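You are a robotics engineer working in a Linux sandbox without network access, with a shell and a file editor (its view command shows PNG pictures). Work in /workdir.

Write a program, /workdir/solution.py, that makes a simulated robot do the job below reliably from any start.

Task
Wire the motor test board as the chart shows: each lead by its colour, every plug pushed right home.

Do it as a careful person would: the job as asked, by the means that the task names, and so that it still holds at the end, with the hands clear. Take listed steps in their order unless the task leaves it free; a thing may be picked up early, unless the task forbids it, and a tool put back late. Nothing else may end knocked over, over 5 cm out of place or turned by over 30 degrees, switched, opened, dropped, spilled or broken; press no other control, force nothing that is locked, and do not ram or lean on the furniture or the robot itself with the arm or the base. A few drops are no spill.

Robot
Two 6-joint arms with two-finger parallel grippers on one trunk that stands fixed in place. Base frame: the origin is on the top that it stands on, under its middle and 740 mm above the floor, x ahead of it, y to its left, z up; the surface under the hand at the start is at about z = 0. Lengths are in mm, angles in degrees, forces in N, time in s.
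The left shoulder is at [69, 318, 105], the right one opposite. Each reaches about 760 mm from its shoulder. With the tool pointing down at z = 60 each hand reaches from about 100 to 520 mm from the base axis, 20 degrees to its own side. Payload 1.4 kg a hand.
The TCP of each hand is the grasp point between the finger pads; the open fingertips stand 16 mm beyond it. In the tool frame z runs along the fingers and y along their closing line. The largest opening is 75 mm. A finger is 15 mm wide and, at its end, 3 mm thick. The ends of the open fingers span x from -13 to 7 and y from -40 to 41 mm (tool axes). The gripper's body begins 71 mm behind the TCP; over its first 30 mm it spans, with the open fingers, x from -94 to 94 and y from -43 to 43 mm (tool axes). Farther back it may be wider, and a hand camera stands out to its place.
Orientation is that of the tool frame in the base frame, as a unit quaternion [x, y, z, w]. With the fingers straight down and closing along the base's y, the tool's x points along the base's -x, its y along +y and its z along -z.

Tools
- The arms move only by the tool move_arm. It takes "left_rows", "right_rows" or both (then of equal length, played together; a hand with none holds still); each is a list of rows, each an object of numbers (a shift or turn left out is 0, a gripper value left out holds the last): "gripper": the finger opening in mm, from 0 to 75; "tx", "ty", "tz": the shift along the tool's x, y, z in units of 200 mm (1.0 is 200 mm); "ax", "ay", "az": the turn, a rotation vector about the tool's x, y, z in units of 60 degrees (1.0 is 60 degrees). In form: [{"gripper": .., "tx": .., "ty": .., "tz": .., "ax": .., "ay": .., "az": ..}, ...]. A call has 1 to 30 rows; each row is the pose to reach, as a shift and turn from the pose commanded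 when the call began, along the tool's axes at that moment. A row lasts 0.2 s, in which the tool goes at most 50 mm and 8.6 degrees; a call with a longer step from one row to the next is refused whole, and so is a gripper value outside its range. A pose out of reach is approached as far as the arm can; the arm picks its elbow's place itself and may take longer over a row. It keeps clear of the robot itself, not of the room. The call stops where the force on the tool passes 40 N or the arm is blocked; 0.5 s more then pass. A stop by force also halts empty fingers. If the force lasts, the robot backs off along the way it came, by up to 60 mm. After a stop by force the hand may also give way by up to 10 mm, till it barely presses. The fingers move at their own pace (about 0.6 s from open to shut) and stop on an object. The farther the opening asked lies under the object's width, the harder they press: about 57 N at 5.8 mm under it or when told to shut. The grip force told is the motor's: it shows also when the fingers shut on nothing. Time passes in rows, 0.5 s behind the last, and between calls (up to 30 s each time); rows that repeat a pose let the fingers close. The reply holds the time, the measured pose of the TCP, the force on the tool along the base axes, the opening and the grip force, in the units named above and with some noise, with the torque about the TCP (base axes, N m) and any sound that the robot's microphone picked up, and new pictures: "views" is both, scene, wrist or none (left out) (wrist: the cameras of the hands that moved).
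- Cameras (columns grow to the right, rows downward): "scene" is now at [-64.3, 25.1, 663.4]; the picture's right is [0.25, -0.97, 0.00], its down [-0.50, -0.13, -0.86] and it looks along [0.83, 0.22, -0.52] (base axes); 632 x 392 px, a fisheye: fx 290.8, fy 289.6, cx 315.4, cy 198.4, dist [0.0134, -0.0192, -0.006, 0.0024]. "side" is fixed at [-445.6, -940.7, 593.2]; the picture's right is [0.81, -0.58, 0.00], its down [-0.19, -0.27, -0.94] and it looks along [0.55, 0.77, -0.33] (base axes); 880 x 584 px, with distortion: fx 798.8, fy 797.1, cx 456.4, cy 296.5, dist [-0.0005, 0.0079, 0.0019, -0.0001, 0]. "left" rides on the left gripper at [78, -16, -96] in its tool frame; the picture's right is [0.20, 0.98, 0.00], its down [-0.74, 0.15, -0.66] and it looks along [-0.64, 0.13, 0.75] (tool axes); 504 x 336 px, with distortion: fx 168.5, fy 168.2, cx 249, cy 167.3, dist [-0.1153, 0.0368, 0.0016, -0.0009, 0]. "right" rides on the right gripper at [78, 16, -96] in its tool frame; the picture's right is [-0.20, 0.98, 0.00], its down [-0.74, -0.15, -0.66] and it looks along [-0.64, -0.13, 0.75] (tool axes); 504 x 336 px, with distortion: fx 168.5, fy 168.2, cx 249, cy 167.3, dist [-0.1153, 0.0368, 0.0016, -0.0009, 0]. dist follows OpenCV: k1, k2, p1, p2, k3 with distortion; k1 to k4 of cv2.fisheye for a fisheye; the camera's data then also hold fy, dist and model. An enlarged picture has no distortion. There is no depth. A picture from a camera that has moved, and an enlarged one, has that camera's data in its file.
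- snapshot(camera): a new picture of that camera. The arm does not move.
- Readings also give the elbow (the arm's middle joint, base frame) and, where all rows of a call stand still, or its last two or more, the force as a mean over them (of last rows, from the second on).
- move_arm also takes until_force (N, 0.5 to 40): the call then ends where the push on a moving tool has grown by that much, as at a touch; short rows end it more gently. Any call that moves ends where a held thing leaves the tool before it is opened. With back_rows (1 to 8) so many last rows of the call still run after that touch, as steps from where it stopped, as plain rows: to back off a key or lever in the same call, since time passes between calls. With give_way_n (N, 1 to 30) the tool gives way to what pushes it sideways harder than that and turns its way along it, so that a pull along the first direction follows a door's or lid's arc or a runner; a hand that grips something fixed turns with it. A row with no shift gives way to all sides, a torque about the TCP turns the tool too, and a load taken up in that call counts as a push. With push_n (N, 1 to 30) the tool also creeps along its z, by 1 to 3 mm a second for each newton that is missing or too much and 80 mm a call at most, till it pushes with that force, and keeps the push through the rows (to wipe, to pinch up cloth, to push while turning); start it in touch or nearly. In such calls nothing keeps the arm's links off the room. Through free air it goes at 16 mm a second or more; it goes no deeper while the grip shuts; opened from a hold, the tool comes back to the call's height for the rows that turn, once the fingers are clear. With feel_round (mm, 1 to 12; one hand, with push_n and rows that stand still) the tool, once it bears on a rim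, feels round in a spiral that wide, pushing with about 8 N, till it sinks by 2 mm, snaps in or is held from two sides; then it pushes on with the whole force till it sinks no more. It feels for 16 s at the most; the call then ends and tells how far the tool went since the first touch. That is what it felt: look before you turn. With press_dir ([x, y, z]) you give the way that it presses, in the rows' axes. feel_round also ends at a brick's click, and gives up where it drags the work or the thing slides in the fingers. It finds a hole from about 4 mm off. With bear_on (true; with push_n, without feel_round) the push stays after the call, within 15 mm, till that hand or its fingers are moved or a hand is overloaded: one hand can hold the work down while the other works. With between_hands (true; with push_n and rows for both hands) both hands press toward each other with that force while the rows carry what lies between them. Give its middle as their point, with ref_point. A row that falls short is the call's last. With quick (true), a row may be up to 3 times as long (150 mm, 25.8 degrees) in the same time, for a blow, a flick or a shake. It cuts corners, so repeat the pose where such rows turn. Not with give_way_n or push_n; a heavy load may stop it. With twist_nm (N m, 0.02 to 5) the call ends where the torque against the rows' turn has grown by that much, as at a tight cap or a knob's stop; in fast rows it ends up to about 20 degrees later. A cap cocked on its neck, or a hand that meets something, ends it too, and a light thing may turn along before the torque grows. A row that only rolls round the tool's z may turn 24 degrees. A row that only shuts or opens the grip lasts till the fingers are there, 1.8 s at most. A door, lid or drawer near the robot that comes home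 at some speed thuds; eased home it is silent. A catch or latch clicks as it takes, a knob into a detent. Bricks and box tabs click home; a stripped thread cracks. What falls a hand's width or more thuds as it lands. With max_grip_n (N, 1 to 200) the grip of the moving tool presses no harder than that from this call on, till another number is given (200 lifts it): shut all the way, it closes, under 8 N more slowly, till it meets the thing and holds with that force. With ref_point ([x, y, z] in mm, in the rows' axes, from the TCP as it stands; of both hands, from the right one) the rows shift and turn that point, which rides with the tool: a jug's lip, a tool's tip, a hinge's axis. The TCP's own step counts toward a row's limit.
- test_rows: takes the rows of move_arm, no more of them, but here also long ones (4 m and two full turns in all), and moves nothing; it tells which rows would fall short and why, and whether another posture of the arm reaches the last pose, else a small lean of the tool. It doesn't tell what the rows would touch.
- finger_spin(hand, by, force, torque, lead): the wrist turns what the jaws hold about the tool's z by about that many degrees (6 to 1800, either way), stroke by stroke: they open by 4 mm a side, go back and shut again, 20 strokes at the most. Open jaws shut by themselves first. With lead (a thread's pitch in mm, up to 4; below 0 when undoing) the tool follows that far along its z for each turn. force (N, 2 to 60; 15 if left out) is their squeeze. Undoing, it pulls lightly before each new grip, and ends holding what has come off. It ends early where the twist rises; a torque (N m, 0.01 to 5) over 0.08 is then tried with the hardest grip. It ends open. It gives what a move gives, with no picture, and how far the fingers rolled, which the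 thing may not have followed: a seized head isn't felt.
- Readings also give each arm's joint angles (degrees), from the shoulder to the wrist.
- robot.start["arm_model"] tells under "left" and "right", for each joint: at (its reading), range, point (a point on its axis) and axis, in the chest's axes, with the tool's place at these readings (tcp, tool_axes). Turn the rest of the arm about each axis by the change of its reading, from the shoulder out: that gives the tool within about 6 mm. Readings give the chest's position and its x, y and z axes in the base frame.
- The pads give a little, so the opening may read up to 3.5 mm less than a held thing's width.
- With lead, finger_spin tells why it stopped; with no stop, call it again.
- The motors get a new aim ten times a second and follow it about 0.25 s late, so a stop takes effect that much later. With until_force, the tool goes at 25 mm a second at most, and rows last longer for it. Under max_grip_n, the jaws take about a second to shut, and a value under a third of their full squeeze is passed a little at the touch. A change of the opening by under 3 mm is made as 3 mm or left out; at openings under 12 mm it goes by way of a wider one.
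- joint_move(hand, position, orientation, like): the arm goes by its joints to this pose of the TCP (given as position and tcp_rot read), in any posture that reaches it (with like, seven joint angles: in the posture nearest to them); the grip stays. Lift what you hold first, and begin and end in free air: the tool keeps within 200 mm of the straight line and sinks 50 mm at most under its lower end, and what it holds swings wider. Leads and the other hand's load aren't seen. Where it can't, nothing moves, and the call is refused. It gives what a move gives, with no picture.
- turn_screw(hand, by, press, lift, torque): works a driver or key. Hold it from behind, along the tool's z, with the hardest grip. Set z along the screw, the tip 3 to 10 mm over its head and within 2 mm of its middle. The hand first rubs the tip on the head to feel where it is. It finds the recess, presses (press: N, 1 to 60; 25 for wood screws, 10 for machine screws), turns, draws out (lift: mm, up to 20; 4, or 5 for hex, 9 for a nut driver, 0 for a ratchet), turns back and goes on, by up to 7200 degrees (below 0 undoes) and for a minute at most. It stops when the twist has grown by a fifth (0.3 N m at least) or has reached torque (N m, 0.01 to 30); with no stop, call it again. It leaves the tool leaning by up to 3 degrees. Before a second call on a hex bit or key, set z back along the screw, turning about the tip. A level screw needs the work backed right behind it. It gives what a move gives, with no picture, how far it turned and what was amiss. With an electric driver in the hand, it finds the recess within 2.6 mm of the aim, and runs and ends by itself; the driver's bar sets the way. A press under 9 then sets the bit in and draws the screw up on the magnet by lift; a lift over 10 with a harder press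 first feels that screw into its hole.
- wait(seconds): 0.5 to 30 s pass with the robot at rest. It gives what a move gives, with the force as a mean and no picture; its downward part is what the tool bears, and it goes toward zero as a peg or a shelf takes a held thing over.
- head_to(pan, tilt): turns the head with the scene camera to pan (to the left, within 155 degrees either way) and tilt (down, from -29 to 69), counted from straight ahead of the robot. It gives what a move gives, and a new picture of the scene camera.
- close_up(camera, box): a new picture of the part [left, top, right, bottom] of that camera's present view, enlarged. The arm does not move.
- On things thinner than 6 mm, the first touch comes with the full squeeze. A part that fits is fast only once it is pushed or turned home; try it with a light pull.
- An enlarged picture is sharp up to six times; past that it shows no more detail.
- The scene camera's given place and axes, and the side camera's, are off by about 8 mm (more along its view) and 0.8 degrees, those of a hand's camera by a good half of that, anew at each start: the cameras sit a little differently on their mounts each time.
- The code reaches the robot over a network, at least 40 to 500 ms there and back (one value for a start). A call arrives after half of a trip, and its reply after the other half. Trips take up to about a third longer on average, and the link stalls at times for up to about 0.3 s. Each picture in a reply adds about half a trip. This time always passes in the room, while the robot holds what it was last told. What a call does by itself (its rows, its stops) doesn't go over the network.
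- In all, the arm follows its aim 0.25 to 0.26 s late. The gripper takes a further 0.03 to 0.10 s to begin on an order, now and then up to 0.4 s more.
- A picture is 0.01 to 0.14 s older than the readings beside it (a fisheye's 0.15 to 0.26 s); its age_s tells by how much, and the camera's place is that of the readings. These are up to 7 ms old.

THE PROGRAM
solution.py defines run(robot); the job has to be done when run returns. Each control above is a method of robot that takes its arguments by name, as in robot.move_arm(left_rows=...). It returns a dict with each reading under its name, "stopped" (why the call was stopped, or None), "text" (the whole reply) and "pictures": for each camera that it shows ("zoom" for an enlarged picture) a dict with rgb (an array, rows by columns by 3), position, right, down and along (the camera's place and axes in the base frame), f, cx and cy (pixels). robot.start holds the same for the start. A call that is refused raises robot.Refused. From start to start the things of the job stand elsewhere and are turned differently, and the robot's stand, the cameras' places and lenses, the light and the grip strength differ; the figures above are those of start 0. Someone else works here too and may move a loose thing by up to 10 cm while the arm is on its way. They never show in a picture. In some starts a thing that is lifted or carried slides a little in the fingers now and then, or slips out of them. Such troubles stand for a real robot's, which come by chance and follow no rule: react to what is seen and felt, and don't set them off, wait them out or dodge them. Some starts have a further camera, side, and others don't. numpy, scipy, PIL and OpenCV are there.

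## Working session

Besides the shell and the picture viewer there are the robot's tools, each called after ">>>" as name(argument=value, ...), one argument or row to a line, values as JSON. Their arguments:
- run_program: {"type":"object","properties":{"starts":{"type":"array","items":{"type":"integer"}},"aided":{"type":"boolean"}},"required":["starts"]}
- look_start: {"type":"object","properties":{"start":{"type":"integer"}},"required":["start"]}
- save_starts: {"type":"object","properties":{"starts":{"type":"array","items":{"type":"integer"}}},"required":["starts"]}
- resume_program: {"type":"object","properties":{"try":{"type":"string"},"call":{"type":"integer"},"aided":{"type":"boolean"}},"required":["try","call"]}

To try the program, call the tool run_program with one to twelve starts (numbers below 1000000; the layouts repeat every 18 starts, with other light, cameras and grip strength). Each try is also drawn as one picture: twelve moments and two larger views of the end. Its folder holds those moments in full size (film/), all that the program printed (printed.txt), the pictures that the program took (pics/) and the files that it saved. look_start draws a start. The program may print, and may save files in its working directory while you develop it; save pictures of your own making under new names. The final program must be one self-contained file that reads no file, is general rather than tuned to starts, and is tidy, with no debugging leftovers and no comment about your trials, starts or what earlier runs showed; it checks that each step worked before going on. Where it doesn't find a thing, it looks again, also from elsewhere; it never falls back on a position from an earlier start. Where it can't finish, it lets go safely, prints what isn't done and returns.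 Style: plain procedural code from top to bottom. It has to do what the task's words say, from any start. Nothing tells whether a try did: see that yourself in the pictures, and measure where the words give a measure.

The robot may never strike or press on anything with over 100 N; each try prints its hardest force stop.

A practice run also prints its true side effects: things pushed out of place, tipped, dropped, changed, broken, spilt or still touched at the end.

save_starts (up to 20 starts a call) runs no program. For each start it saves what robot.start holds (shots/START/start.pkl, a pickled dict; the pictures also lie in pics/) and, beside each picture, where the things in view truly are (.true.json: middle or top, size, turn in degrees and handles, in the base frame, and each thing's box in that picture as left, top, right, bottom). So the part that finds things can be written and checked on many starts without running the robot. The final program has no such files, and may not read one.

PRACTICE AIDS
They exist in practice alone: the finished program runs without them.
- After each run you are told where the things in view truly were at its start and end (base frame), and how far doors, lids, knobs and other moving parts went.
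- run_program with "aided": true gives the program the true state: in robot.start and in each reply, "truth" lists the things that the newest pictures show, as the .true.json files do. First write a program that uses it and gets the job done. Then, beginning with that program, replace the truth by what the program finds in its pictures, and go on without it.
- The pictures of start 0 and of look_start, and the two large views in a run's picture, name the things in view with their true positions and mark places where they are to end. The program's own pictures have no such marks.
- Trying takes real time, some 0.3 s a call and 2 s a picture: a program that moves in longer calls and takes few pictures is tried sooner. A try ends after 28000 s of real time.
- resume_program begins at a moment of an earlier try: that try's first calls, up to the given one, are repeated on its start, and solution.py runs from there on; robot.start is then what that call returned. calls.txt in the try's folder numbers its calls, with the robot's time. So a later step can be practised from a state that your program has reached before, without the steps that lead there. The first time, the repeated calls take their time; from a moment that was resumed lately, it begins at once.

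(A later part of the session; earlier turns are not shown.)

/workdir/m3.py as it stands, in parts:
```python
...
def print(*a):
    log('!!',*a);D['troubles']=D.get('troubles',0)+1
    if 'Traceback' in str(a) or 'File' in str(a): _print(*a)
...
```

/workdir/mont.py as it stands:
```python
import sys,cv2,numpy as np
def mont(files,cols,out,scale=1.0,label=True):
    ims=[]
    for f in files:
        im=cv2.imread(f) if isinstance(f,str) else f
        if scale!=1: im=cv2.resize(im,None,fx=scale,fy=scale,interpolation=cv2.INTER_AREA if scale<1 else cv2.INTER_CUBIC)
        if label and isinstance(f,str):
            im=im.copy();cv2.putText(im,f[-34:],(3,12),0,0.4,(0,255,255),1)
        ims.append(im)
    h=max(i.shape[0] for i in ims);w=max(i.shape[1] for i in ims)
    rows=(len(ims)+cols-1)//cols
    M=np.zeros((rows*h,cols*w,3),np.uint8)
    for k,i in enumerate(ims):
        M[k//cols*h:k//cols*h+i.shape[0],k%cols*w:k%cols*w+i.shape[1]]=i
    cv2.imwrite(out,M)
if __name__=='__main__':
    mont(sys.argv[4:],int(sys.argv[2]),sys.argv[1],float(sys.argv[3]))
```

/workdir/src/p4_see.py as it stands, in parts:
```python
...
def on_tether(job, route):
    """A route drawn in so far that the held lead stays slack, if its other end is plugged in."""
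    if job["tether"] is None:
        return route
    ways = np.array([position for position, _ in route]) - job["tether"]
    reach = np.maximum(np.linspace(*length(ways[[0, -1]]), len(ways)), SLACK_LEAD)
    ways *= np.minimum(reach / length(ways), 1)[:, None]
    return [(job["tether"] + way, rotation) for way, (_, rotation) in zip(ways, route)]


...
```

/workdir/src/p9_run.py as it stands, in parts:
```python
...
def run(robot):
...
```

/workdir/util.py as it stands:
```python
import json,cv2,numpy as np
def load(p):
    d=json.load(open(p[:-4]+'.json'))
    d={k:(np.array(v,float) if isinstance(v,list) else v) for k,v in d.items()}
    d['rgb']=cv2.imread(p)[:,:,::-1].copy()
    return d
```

>>> run_program(
  starts=[38,39,41,48],
)

```text
start 38: the program ran to its end; ended at 1451 s after 956 calls; force stops 0; side effects: none; picture: runs/052_start38/film.png
truly, at the start (base frame, mm): red lead middle [209.0, 579.0, 3.0]; red plug middle [214.0, 494.0, 6.0], turned 17.0 degrees; red plug middle [254.0, 507.0, 6.0], turned -162.0 degrees; black lead middle [293.0, 634.0, 3.0]; black plug middle [293.0, 549.0, 6.0], turned 14.0 degrees; black plug middle [333.0, 560.0, 6.0], turned -165.0 degrees; blue lead middle [470.0, 516.0, 3.0]; blue plug middle [445.0, 435.0, 6.0], turned -3.0 degrees; blue plug middle [487.0, 433.0, 6.0], turned 178.0 degrees; yellow lead middle [586.0, 600.0, 3.0]; yellow plug middle [531.0, 535.0, 6.0], turned -27.0 degrees; yellow plug middle [569.0, 517.0, 6.0], turned 154.0 degrees; green lead middle [472.0, -463.0, 3.0]; green plug middle [425.0, -393.0, 6.0], turned -160.0 degrees; green plug middle [465.0, -379.0, 6.0], turned 19.0 degrees; white lead middle [625.0, -414.0, 3.0]
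truly, at the end (base frame, mm): red lead middle [233.0, 66.0, 72.0]; red plug middle [254.0, 145.0, 44.0], turned 162.0 degrees; red plug middle [241.0, 17.0, 44.0], turned -127.0 degrees; black lead middle [301.0, -16.0, 72.0]; black plug middle [317.0, 49.0, 44.0], turned 111.0 degrees; black plug middle [234.0, -51.0, 44.0], turned 98.0 degrees; blue lead middle [421.0, 116.0, 104.0]; blue plug middle [366.0, 123.0, 44.0], turned 82.0 degrees; blue plug middle [443.0, 151.0, 44.0], turned 134.0 degrees; yellow lead middle [429.0, 62.0, 78.0]; yellow plug middle [436.0, 76.0, 44.0], turned 171.0 degrees; yellow plug middle [361.0, 73.0, 44.0], turned -105.0 degrees; green lead middle [392.0, 17.0, 58.0]; green plug middle [355.0, 17.0, 44.0], turned -156.0 degrees; green plug middle [428.0, 0.0, 46.0], turned 150.0 degrees; white lead middle [395.0, -24.0, 100.0]
green lead: the plug cannot be stood up
black lead: the plug cannot be stood up
red lead: the plug cannot be stood up
The board is wired as the chart shows.

start 39: the program ran to its end; ended at 6952 s after 4432 calls; force stops 0; side effects: none; picture: runs/052_start39/film.png
truly, at the start (base frame, mm): red lead middle [127.0, 495.0, 3.0]; red plug middle [112.0, 412.0, 6.0], turned 3.0 degrees; red plug middle [153.0, 415.0, 6.0], turned -175.0 degrees; black lead middle [307.0, 409.0, 3.0]; black plug middle [321.0, 325.0, 6.0], turned 23.0 degrees; black plug middle [359.0, 342.0, 6.0], turned -156.0 degrees; blue lead middle [483.0, 404.0, 3.0]; blue plug middle [453.0, 325.0, 6.0], turned -7.0 degrees; blue plug middle [495.0, 321.0, 6.0], turned 174.0 degrees; yellow lead middle [603.0, 412.0, 3.0]; yellow plug middle [567.0, 336.0, 6.0], turned -11.0 degrees; yellow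 plug middle [609.0, 328.0, 6.0], turned 170.0 degrees; green lead middle [438.0, -551.0, 3.0]; green plug middle [413.0, -470.0, 6.0], turned -177.0 degrees; green plug middle [455.0, -468.0, 6.0], turned 3.0 degrees; white lead middle [604.0, -550.0, 3.0]
truly, at the end (base frame, mm): red lead middle [294.0, 17.0, 75.0]; red plug middle [272.0, -40.0, 44.0], turned 54.0 degrees; red plug middle [251.0, 89.0, 44.0], turned 110.0 degrees; black lead middle [333.0, -52.0, 76.0]; black plug middle [282.0, -107.0, 44.0], turned 98.0 degrees; black plug middle [336.0, 11.0, 44.0], turned -65.0 degrees; blue lead middle [416.0, 99.0, 73.0]; blue plug middle [433.0, 142.0, 44.0], turned -180.0 degrees; blue plug middle [365.0, 95.0, 44.0], turned -146.0 degrees; yellow lead middle [429.0, 122.0, 47.0]; yellow plug middle [468.0, 109.0, 20.0], turned 124.0 degrees; yellow plug middle [448.0, 110.0, 35.0], turned 133.0 degrees; green lead middle [450.0, -11.0, 63.0]; green plug middle [457.0, -8.0, 44.0], turned 17.0 degrees; green plug middle [382.0, -10.0, 44.0], turned -112.0 degrees; white lead middle [448.0, -55.0, 93.0]
tool; the commanded pose is now the measured one
yellow lead: the plug has come out of socket B
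yellow lead: the plug has come out of socket 2
white lead: the fingers did not close on the plug alone
white lead: the plug has slipped in the fingers
yellow lead: no loose plug is in sight and within reach
yellow lead: no loose plug is in sight and within reach
yellow lead: no loose plug is in sight and within reach
yellow lead: the plug is out of reach
yellow lead: the fingers did not close on the plug alone
yellow lead: the plug is not where it seemed to be
yellow lead: the plug is not where it seemed to be
yellow lead: no loose plug is in sight and within reach
yellow lead: no loose plug is in sight and within reach
yellow lead: no loose plug is in sight and within reach
yellow lead: no loose plug is in sight and within reach
yellow lead: no loose plug is in sight and within reach
yellow lead: no loose plug is in sight and within reach
yellow lead: no loose plug is in sight and within reach
yellow lead: no loose plug is in sight and within reach
yellow lead: no loose plug is in sight and within reach
yellow lead: no loose plug is in sight and within reach
yellow lead: no loose plug is in sight and within reach
yellow lead: no loose plug is in sight and within reach
yellow lead: no loose plug is in sight and within reach
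yellow lead: no loose plug is in sight and within reach
yellow lead: no loose plug is in sight and within reach
yellow lead: no loose plug is in sight and within reach
yellow lead: no loose plug is in sight and within reach
yellow lead: no loose plug is in sight and within reach
yellow lead: no loose plug is in sight and within reach
yellow lead: no loose plug is in sight and within reach
yellow lead: no loose plug is in sight and within reach
yellow lead: no loose plug is in sight and within reach
yellow lead: no loose plug is in sight and within reach
yellow lead: no loose plug is in sight and within reach
yellow lead: no loose plug is in sight and within reach
yellow lead: no loose plug is in sight and within reach
yellow lead: no loose plug is in sight and within reach
yellow lead: no loose plug is in sight and within reach
yellow lead: no loose plug is in sight and within reach
yellow lead: no loose plug is in sight and within reach
yellow lead: no loose plug is in sight and within reach
yellow lead: no loose plug is in sight and within reach
yellow lead: no loose plug is in sight and within reach
Not done: yellow into B, yellow into 2.

start 41: the program ran to its end; ended at 2808 s after 1561 calls; force stops 0; side effects: none; picture: runs/052_start41/film.png
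truly, at the start (base frame, mm): red lead middle [154.0, 804.0, 3.0]; red plug middle [145.0, 720.0, 6.0], turned 8.0 degrees; red plug middle [186.0, 727.0, 6.0], turned -171.0 degrees; black lead middle [438.0, 722.0, 3.0]; black plug middle [381.0, 660.0, 6.0], turned -29.0 degrees; black plug middle [417.0, 640.0, 6.0], turned 153.0 degrees; blue lead middle [299.0, 743.0, 3.0]; blue plug middle [289.0, 659.0, 6.0], turned 7.0 degrees; blue plug middle [330.0, 664.0, 6.0], turned -172.0 degrees; yellow lead middle [521.0, 681.0, 3.0]; yellow plug middle [471.0, 612.0, 6.0], turned -22.0 degrees; yellow plug middle [510.0, 597.0, 6.0], turned 159.0 degrees; green lead middle [389.0, -213.0, 3.0]; green plug middle [378.0, -129.0, 6.0], turned 173.0 degrees; green plug middle [419.0, -134.0, 6.0], turned -7.0 degrees; white lead middle [462.0, -288.0, 3.0]
truly, at the end (base frame, mm): red lead middle [226.0, 262.0, 75.0]; red plug middle [194.0, 328.0, 44.0], turned -105.0 degrees; red plug middle [205.0, 198.0, 44.0], turned -172.0 degrees; black lead middle [269.0, 179.0, 82.0]; black plug middle [210.0, 130.0, 44.0], turned 155.0 degrees; black plug middle [273.0, 244.0, 44.0], turned -128.0 degrees; blue lead middle [357.0, 344.0, 108.0]; blue plug middle [379.0, 367.0, 44.0], turned -147.0 degrees; blue plug middle [309.0, 325.0, 44.0], turned -61.0 degrees; yellow lead middle [364.0, 268.0, 104.0]; yellow plug middle [386.0, 291.0, 44.0], turned -116.0 degrees; yellow plug middle [313.0, 275.0, 44.0], turned 16.0 degrees; green lead middle [381.0, 184.0, 76.0]; green plug middle [392.0, 216.0, 44.0], turned -40.0 degrees; green plug middle [318.0, 219.0, 44.0], turned -176.0 degrees; white lead middle [365.0, 119.0, 63.0]
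white lead: the fingers did not close on the plug alone
white lead: the fingers did not close on the plug alone
white lead: the plug is not where it seemed to be
white lead: the fingers did not close on the plug alone
white lead: the fingers did not close on the plug alone
white lead: the fingers did not close on the plug alone
white lead: the fingers did not close on the plug alone
white lead: the fingers did not close on the plug alone
The board is wired as the chart shows.

start 48: the program ran to its end; ended at 2569 s after 1418 calls; force stops 0; side effects: none; picture: runs/052_start48/film.png
truly, at the start (base frame, mm): red lead middle [189.0, 728.0, 3.0]; red plug middle [164.0, 647.0, 6.0], turned -4.0 degrees; red plug middle [205.0, 645.0, 6.0], turned 178.0 degrees; black lead middle [262.0, 633.0, 3.0]; black plug middle [267.0, 549.0, 6.0], turned 17.0 degrees; black plug middle [307.0, 562.0, 6.0], turned -162.0 degrees; blue lead middle [389.0, 639.0, 3.0]; blue plug middle [347.0, 566.0, 6.0], turned -16.0 degrees; blue plug middle [387.0, 554.0, 6.0], turned 165.0 degrees; yellow lead middle [465.0, 583.0, 3.0]; yellow plug middle [478.0, 500.0, 6.0], turned 22.0 degrees; yellow plug middle [516.0, 516.0, 6.0], turned -157.0 degrees; green lead middle [428.0, -284.0, 3.0]; green plug middle [381.0, -214.0, 6.0], turned -160.0 degrees; green plug middle [421.0, -200.0, 6.0], turned 19.0 degrees; white lead middle [497.0, -357.0, 3.0]
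truly, at the end (base frame, mm): red lead middle [236.0, 173.0, 73.0]; red plug middle [208.0, 245.0, 44.0], turned -140.0 degrees; red plug middle [209.0, 115.0, 44.0], turned -165.0 degrees; black lead middle [249.0, 117.0, 71.0]; black plug middle [281.0, 155.0, 44.0], turned 33.0 degrees; black plug middle [210.0, 47.0, 44.0], turned 139.0 degrees; blue lead middle [369.0, 240.0, 109.0]; blue plug middle [395.0, 270.0, 44.0], turned -163.0 degrees; blue plug middle [322.0, 234.0, 44.0], turned -82.0 degrees; yellow lead middle [374.0, 205.0, 57.0]; yellow plug middle [396.0, 195.0, 44.0], turned -179.0 degrees; yellow plug middle [322.0, 184.0, 44.0], turned -1.0 degrees; green lead middle [380.0, 91.0, 80.0]; green plug middle [323.0, 128.0, 44.0], turned -12.0 degrees; green plug middle [397.0, 119.0, 44.0], turned -33.0 degrees; white lead middle [368.0, 39.0, 90.0]
yellow lead: the plug is not where it seemed to be
yellow lead: the fingers did not close on the plug alone
yellow lead: the fingers did not close on the plug alone
yellow lead: the plug has slipped in the fingers
yellow lead: stopped in row 1 (left hand): the held thing left the tool; the commanded pose is now the measured one
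yellow lead: the plug has slipped in the fingers
yellow lead: stopped in row 1 (left hand): the held thing left the tool; the commanded pose is now the measured one
yellow lead: the fingers did not close on the plug alone
green lead: the plug is not where it seemed to be
The board is wired as the chart shows.
```

```bash
cd /workdir; head -20 runs/052_start39/printed.txt | cut -c1-200; ls runs/052_start39; ls runs/052_start39/pics | wc -l; sed -n 1,12p runs/052_start39/calls.txt | cut -c1-250; grep -n -i "pop\|stop" runs/052_start39/calls.txt | cut -c1-250 | head
```

```text
yellow lead: the plug has slipped in the fingers
yellow lead: stopped in row 1 (left hand): the held thing left the tool; the commanded pose is now the measured one
yellow lead: the plug has come out of socket B
yellow lead: the plug has come out of socket 2
white lead: the fingers did not close on the plug alone
white lead: the plug has slipped in the fingers
yellow lead: no loose plug is in sight and within reach
yellow lead: no loose plug is in sight and within reach
yellow lead: no loose plug is in sight and within reach
yellow lead: the plug is out of reach
yellow lead: the fingers did not close on the plug alone
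yellow lead: the plug is not where it seemed to be
yellow lead: the plug is not where it seemed to be
yellow lead: no loose plug is in sight and within reach
yellow lead: no loose plug is in sight and within reach
yellow lead: no loose plug is in sight and within reach
yellow lead: no loose plug is in sight and within reach
yellow lead: no loose plug is in sight and within reach
yellow lead: no loose plug is in sight and within reach
yellow lead: no loose plug is in sight and within reach
calls.txt
film
film.png
pics
printed.txt
solution.py
4892
1 1.3 s head_to
2 1.4 s close_up
3 5.2 s move_arm
4 6.0 s joint_move
5 9.2 s move_arm
6 10.0 s joint_move
7 11.4 s head_to
8 11.5 s close_up
9 12.9 s head_to
10 13.1 s close_up
11 15.1 s head_to
12 15.2 s close_up
```

View /workdir/runs/052_start39/film.png

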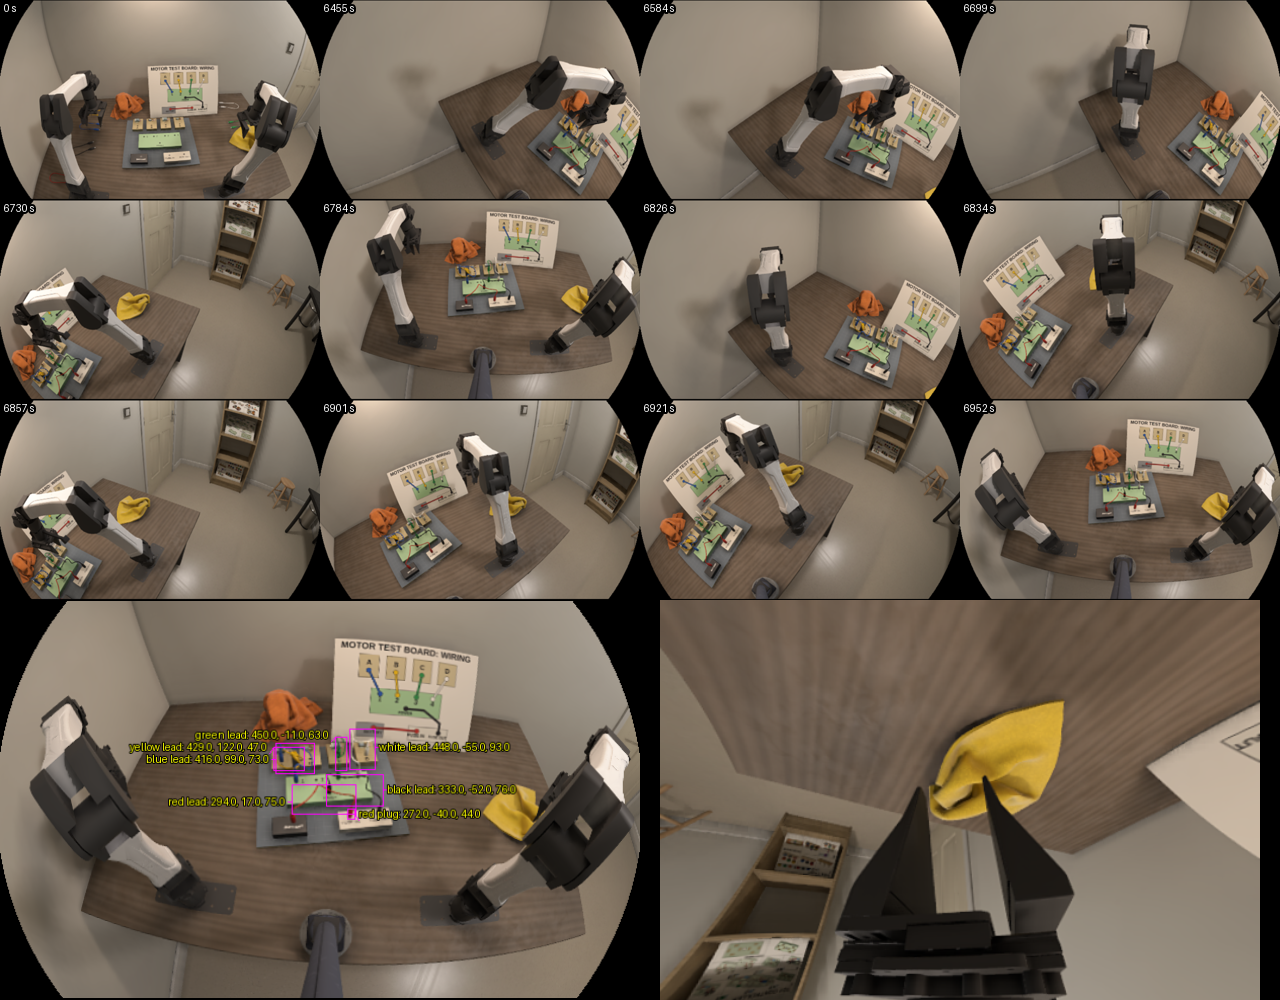

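```bash
cd /workdir && cat off.py | head -40; ls runs/052_start39/pics | sort -n | head -12; cat runs/052_start39/pics/002_zoom.json | head -c 600; echo; cat > zm.py <<'E'
# python3 zm.py RUN a b [kind] : the zoom pictures a..b of a run; kind = h(ead) or w(rist); numbered with their call
import sys,glob,json,cv2,numpy as np,os
d=glob.glob('runs/'+sys.argv[1]+'*')[0];a,b=int(sys.argv[2]),int(sys.argv[3]);kind=(sys.argv[4:]or['hw'])[0]
calls=[l.split() for l in open(d+'/calls.txt')];cu=[(int(c[0]),c[1]) for c in calls if c[3]=='close_up']
F=sorted(glob.glob(d+'/pics/*_zoom.png'),key=lambda f:int(f.split('/')[-1].split('_')[0]));print(len(F),len(cu))
H=int(os.environ.get('H',200));ims=[]
for f,(n,t) in zip(F,cu):
    if not a<=n<=b: continue
    j=json.load(open(f[:-3]+'json'));k='h' if j['position'][2]>550 else 'w'
    if k not in kind: continue
    im=cv2.imread(f);im=cv2.resize(im,(int(im.shape[1]*H/im.shape[0]),H),interpolation=cv2.INTER_AREA);cv2.putText(im,f'{n} t{t}',(3,14),0,.5,(0,255,255),2);ims.append(im)
W=1600;rows=[[]]
for im in ims:
    if sum(i.shape[1] for i in rows[-1])+im.shape[1]>W: rows.append([])
    rows[-1].append(im)
cv2.imwrite('v/a.png',np.vstack([np.hstack(r+[np.zeros((H,W-sum(i.shape[1] for i in r),3),np.uint8)]) for r in rows]));print(len(ims))
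E
python3 zm.py 052_start39 90 420
```

```text
import glob,pickle,time,os,sys
exec(''.join(open(f).read() for f in sorted(glob.glob('src/p*.py'))))
from util import load
from mont import mont
np.set_printoptions(precision=1,suppress=True,linewidth=200)
def draw_plug(im,view,plug,col=(255,0,255)):
    m,w=plug;side=unit(np.cross(w,m-view['place']))
    P=np.vstack([m+PLUG_ALONG[:,None]*w+PLUG_RADIUS[:,None]*side,(m+PLUG_ALONG[:,None]*w-PLUG_RADIUS[:,None]*side)[::-1]])
    cv2.polylines(im,[np.int32(np.clip(to_pixel(view,P),-9999,9999)*16)],True,col,1,16,4)
def bgr(view): return np.uint8(np.clip(view['rgb'],0,255))[:,:,::-1].copy()
def recs(run):
    for d in sorted(glob.glob(f'runs/{run}*')):
        if not os.path.exists(d+'/rec.pkl'): continue
        R,x=pickle.load(open(d+'/rec.pkl','rb'))
        for r in R:
            r['job'].update(x);r['dir']=d[5:]
            if r['view']: r['view']['rgb']=np.float32(r['view']['rgb'])
            yield r
def tplugs(r,c): return [np.array(t['centre']) for t in r['truth'] if t['name']==c+' plug']

def draw_board(im,view,board):
    for x0,x1,y0,y1,z in [PLATE,*BLOCKS,*MOTORS]:
        P=from_board(board,np.array([[x0,y0,z],[x1,y0,z],[x1,y1,z],[x0,y1,z],[x0,y0,z]]));P=np.vstack([np.linspace(a,b,40) for a,b in zip(P,P[1:])])
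        for u in to_pixel(view,P)[in_picture(view,P)]: cv2.circle(im,tuple(np.int32(u)),1,(0,255,255),-1)
def crop(im,view,p,mm,size=336):
    u=to_pixel(view,p);k=size/2/(mm*view['lens'][0,0]/length(p-view['place']));return cv2.warpAffine(im,np.array([[k,0,size/2-k*u[0]],[0,k,size/2-k*u[1]]]),(size,size))
COLOURS=[*HUES,"white","black"]
000_left.json
000_left.png
000_right.json
000_right.png
000_scene.json
000_scene.png
000_side.json
000_side.png
001_scene.json
001_scene.png
002_zoom.json
002_zoom.png
{"position": [-85.6, 15.5, 623.7], "right": [0.2047, -0.9788, 0.0], "down": [-0.8185, -0.1712, -0.5484], "along": [0.5368, 0.1123, -0.8362], "f": 574.4, "cx": 293.4, "cy": 337.7, "age_s": 0.204}
1354 1354
54
```

View /workdir/v/a.png

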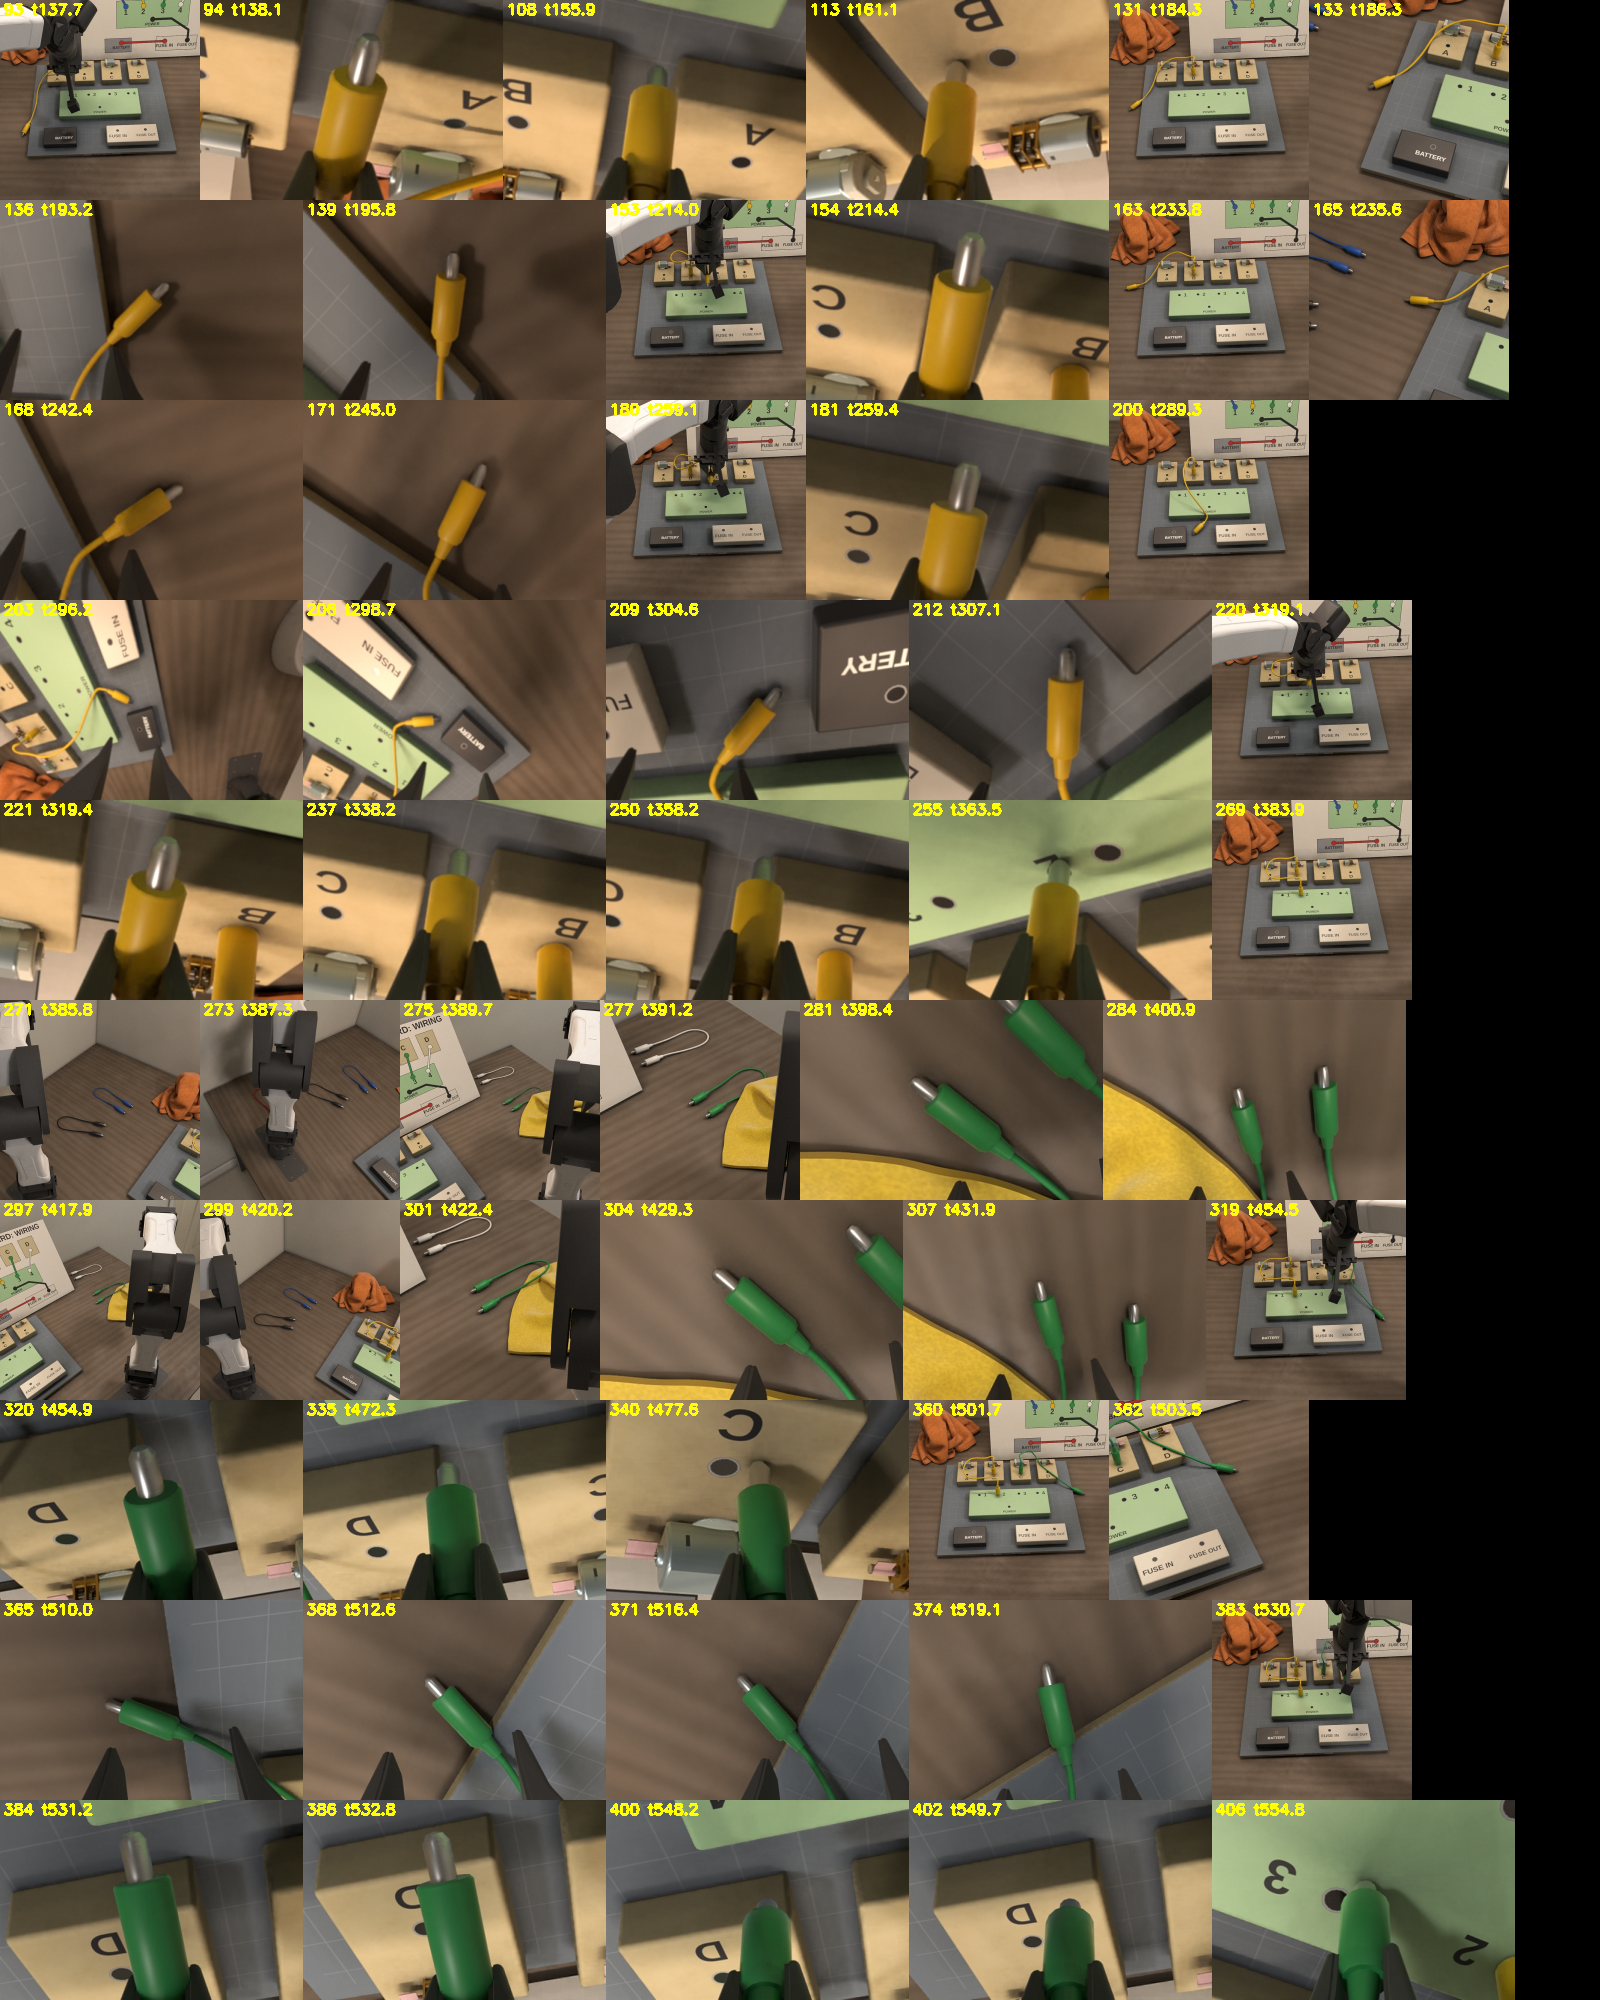

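```bash
cd /workdir && H=260 python3 zm.py 052_start39 421 570
```

```text
1354 1354
20
```

View /workdir/v/a.png

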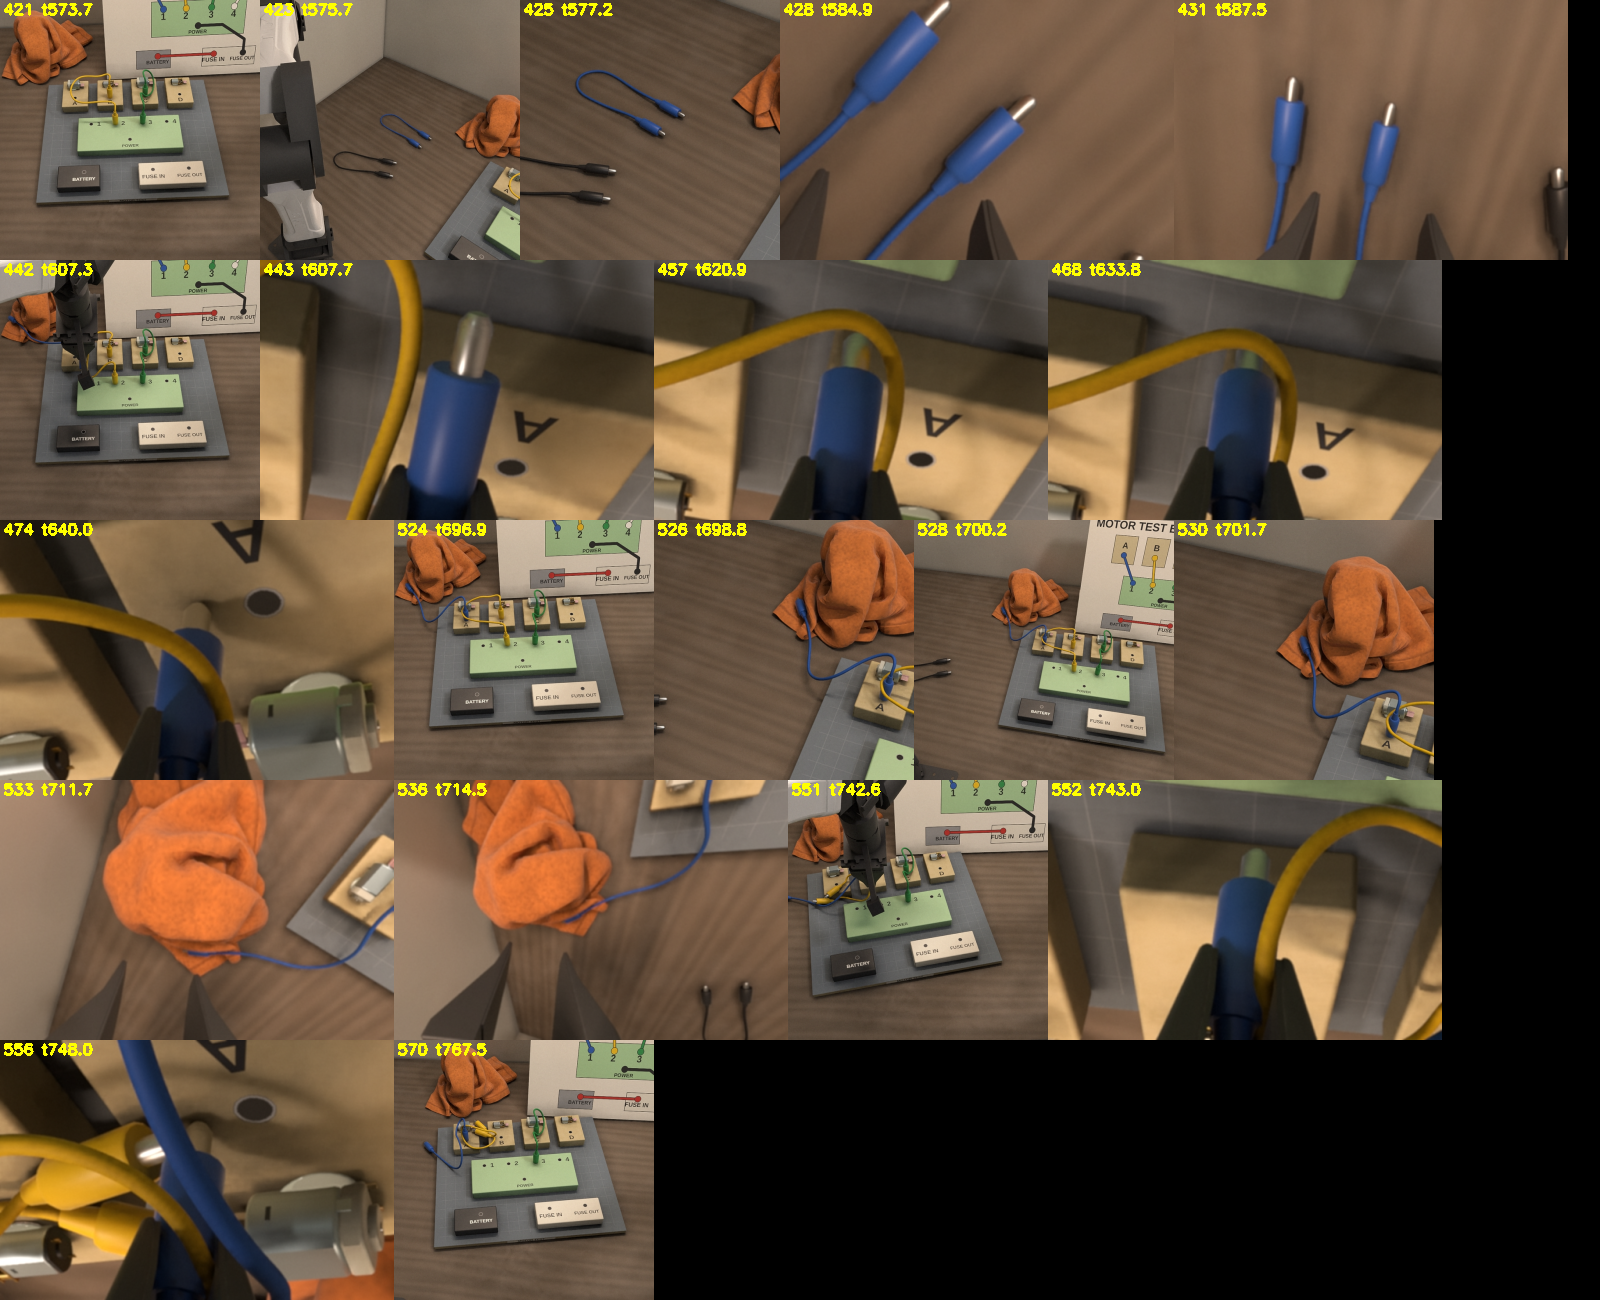

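```bash
cd /workdir
H=170 python3 zm.py 052_start41 560 1300 h
```

```text
314 314
66
```

View /workdir/v/a.png

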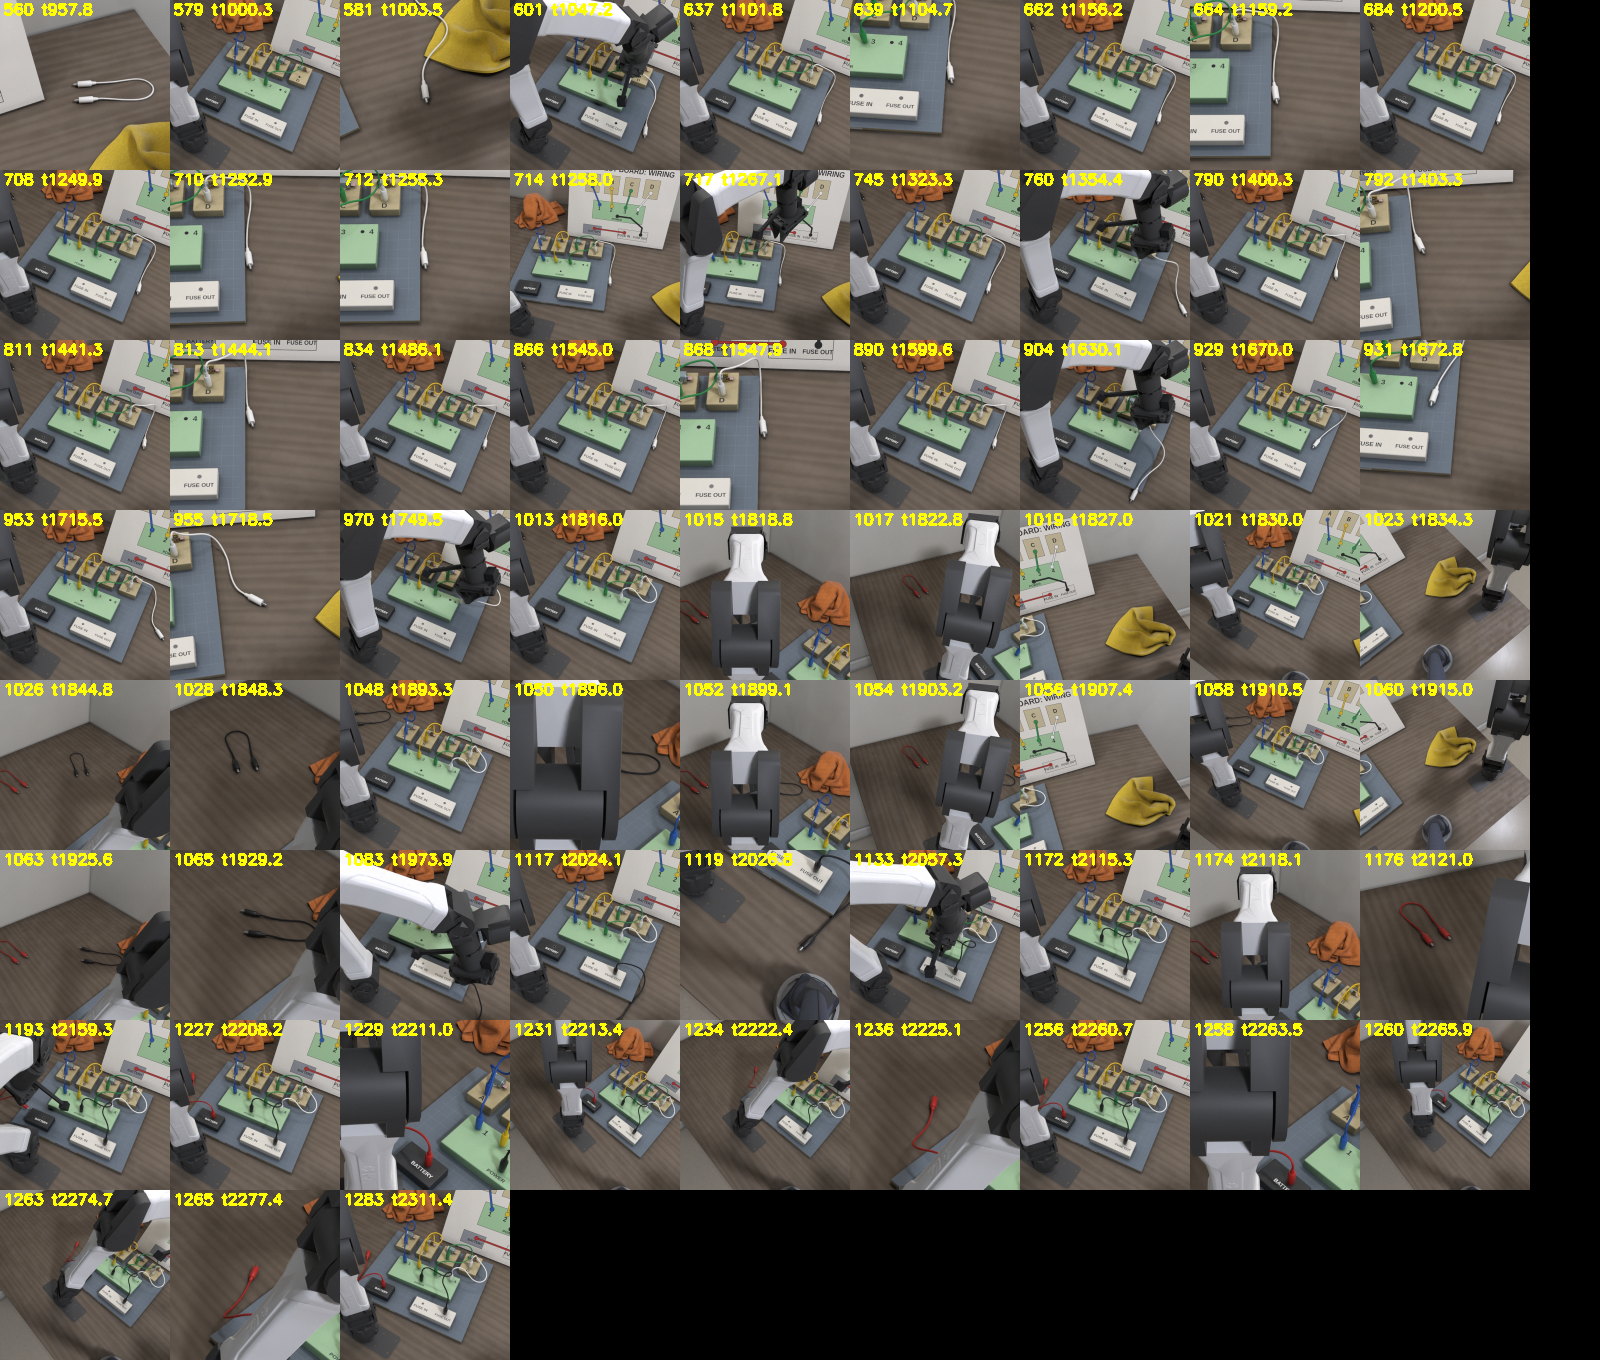

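```bash
cd /workdir && cat zs.py; python3 zs.py 2>&1 | tail -30 | cut -c1-220; H=170 python3 zm.py 052_start38 200 420
```

```text
from off import *
import re
for run in sys.argv[1:]:
  H={}
  for r in recs(run):
    job=r['job']
    for n,c in job['seated'].items():
        for t in r['truth']:
            if t['name']==c+' plug' and length((np.array(t['centre'])-socket_place(job['board'],n))[:2])<22 and 40<t['centre'][2]<55:
                h=H.setdefault((r['dir'],n),[]);v=(int(t['centre'][2]),t.get('tilt'))
                if not h or h[-1][1][0]!=v[0]: h.append((r['n'],v))
  print(run,len(H))
  for (d,n),h in H.items():
    if any(v[0]!=44 for _,v in h):
        P=[l for l in open(f'runs/{d}/log.txt') if 'push True' in l and int(l.split()[0][1:])<=h[0][0]]
        print(d,n,h,re.sub(' +',' ',P[-1].split('True')[1].strip()))
191 191
39
```

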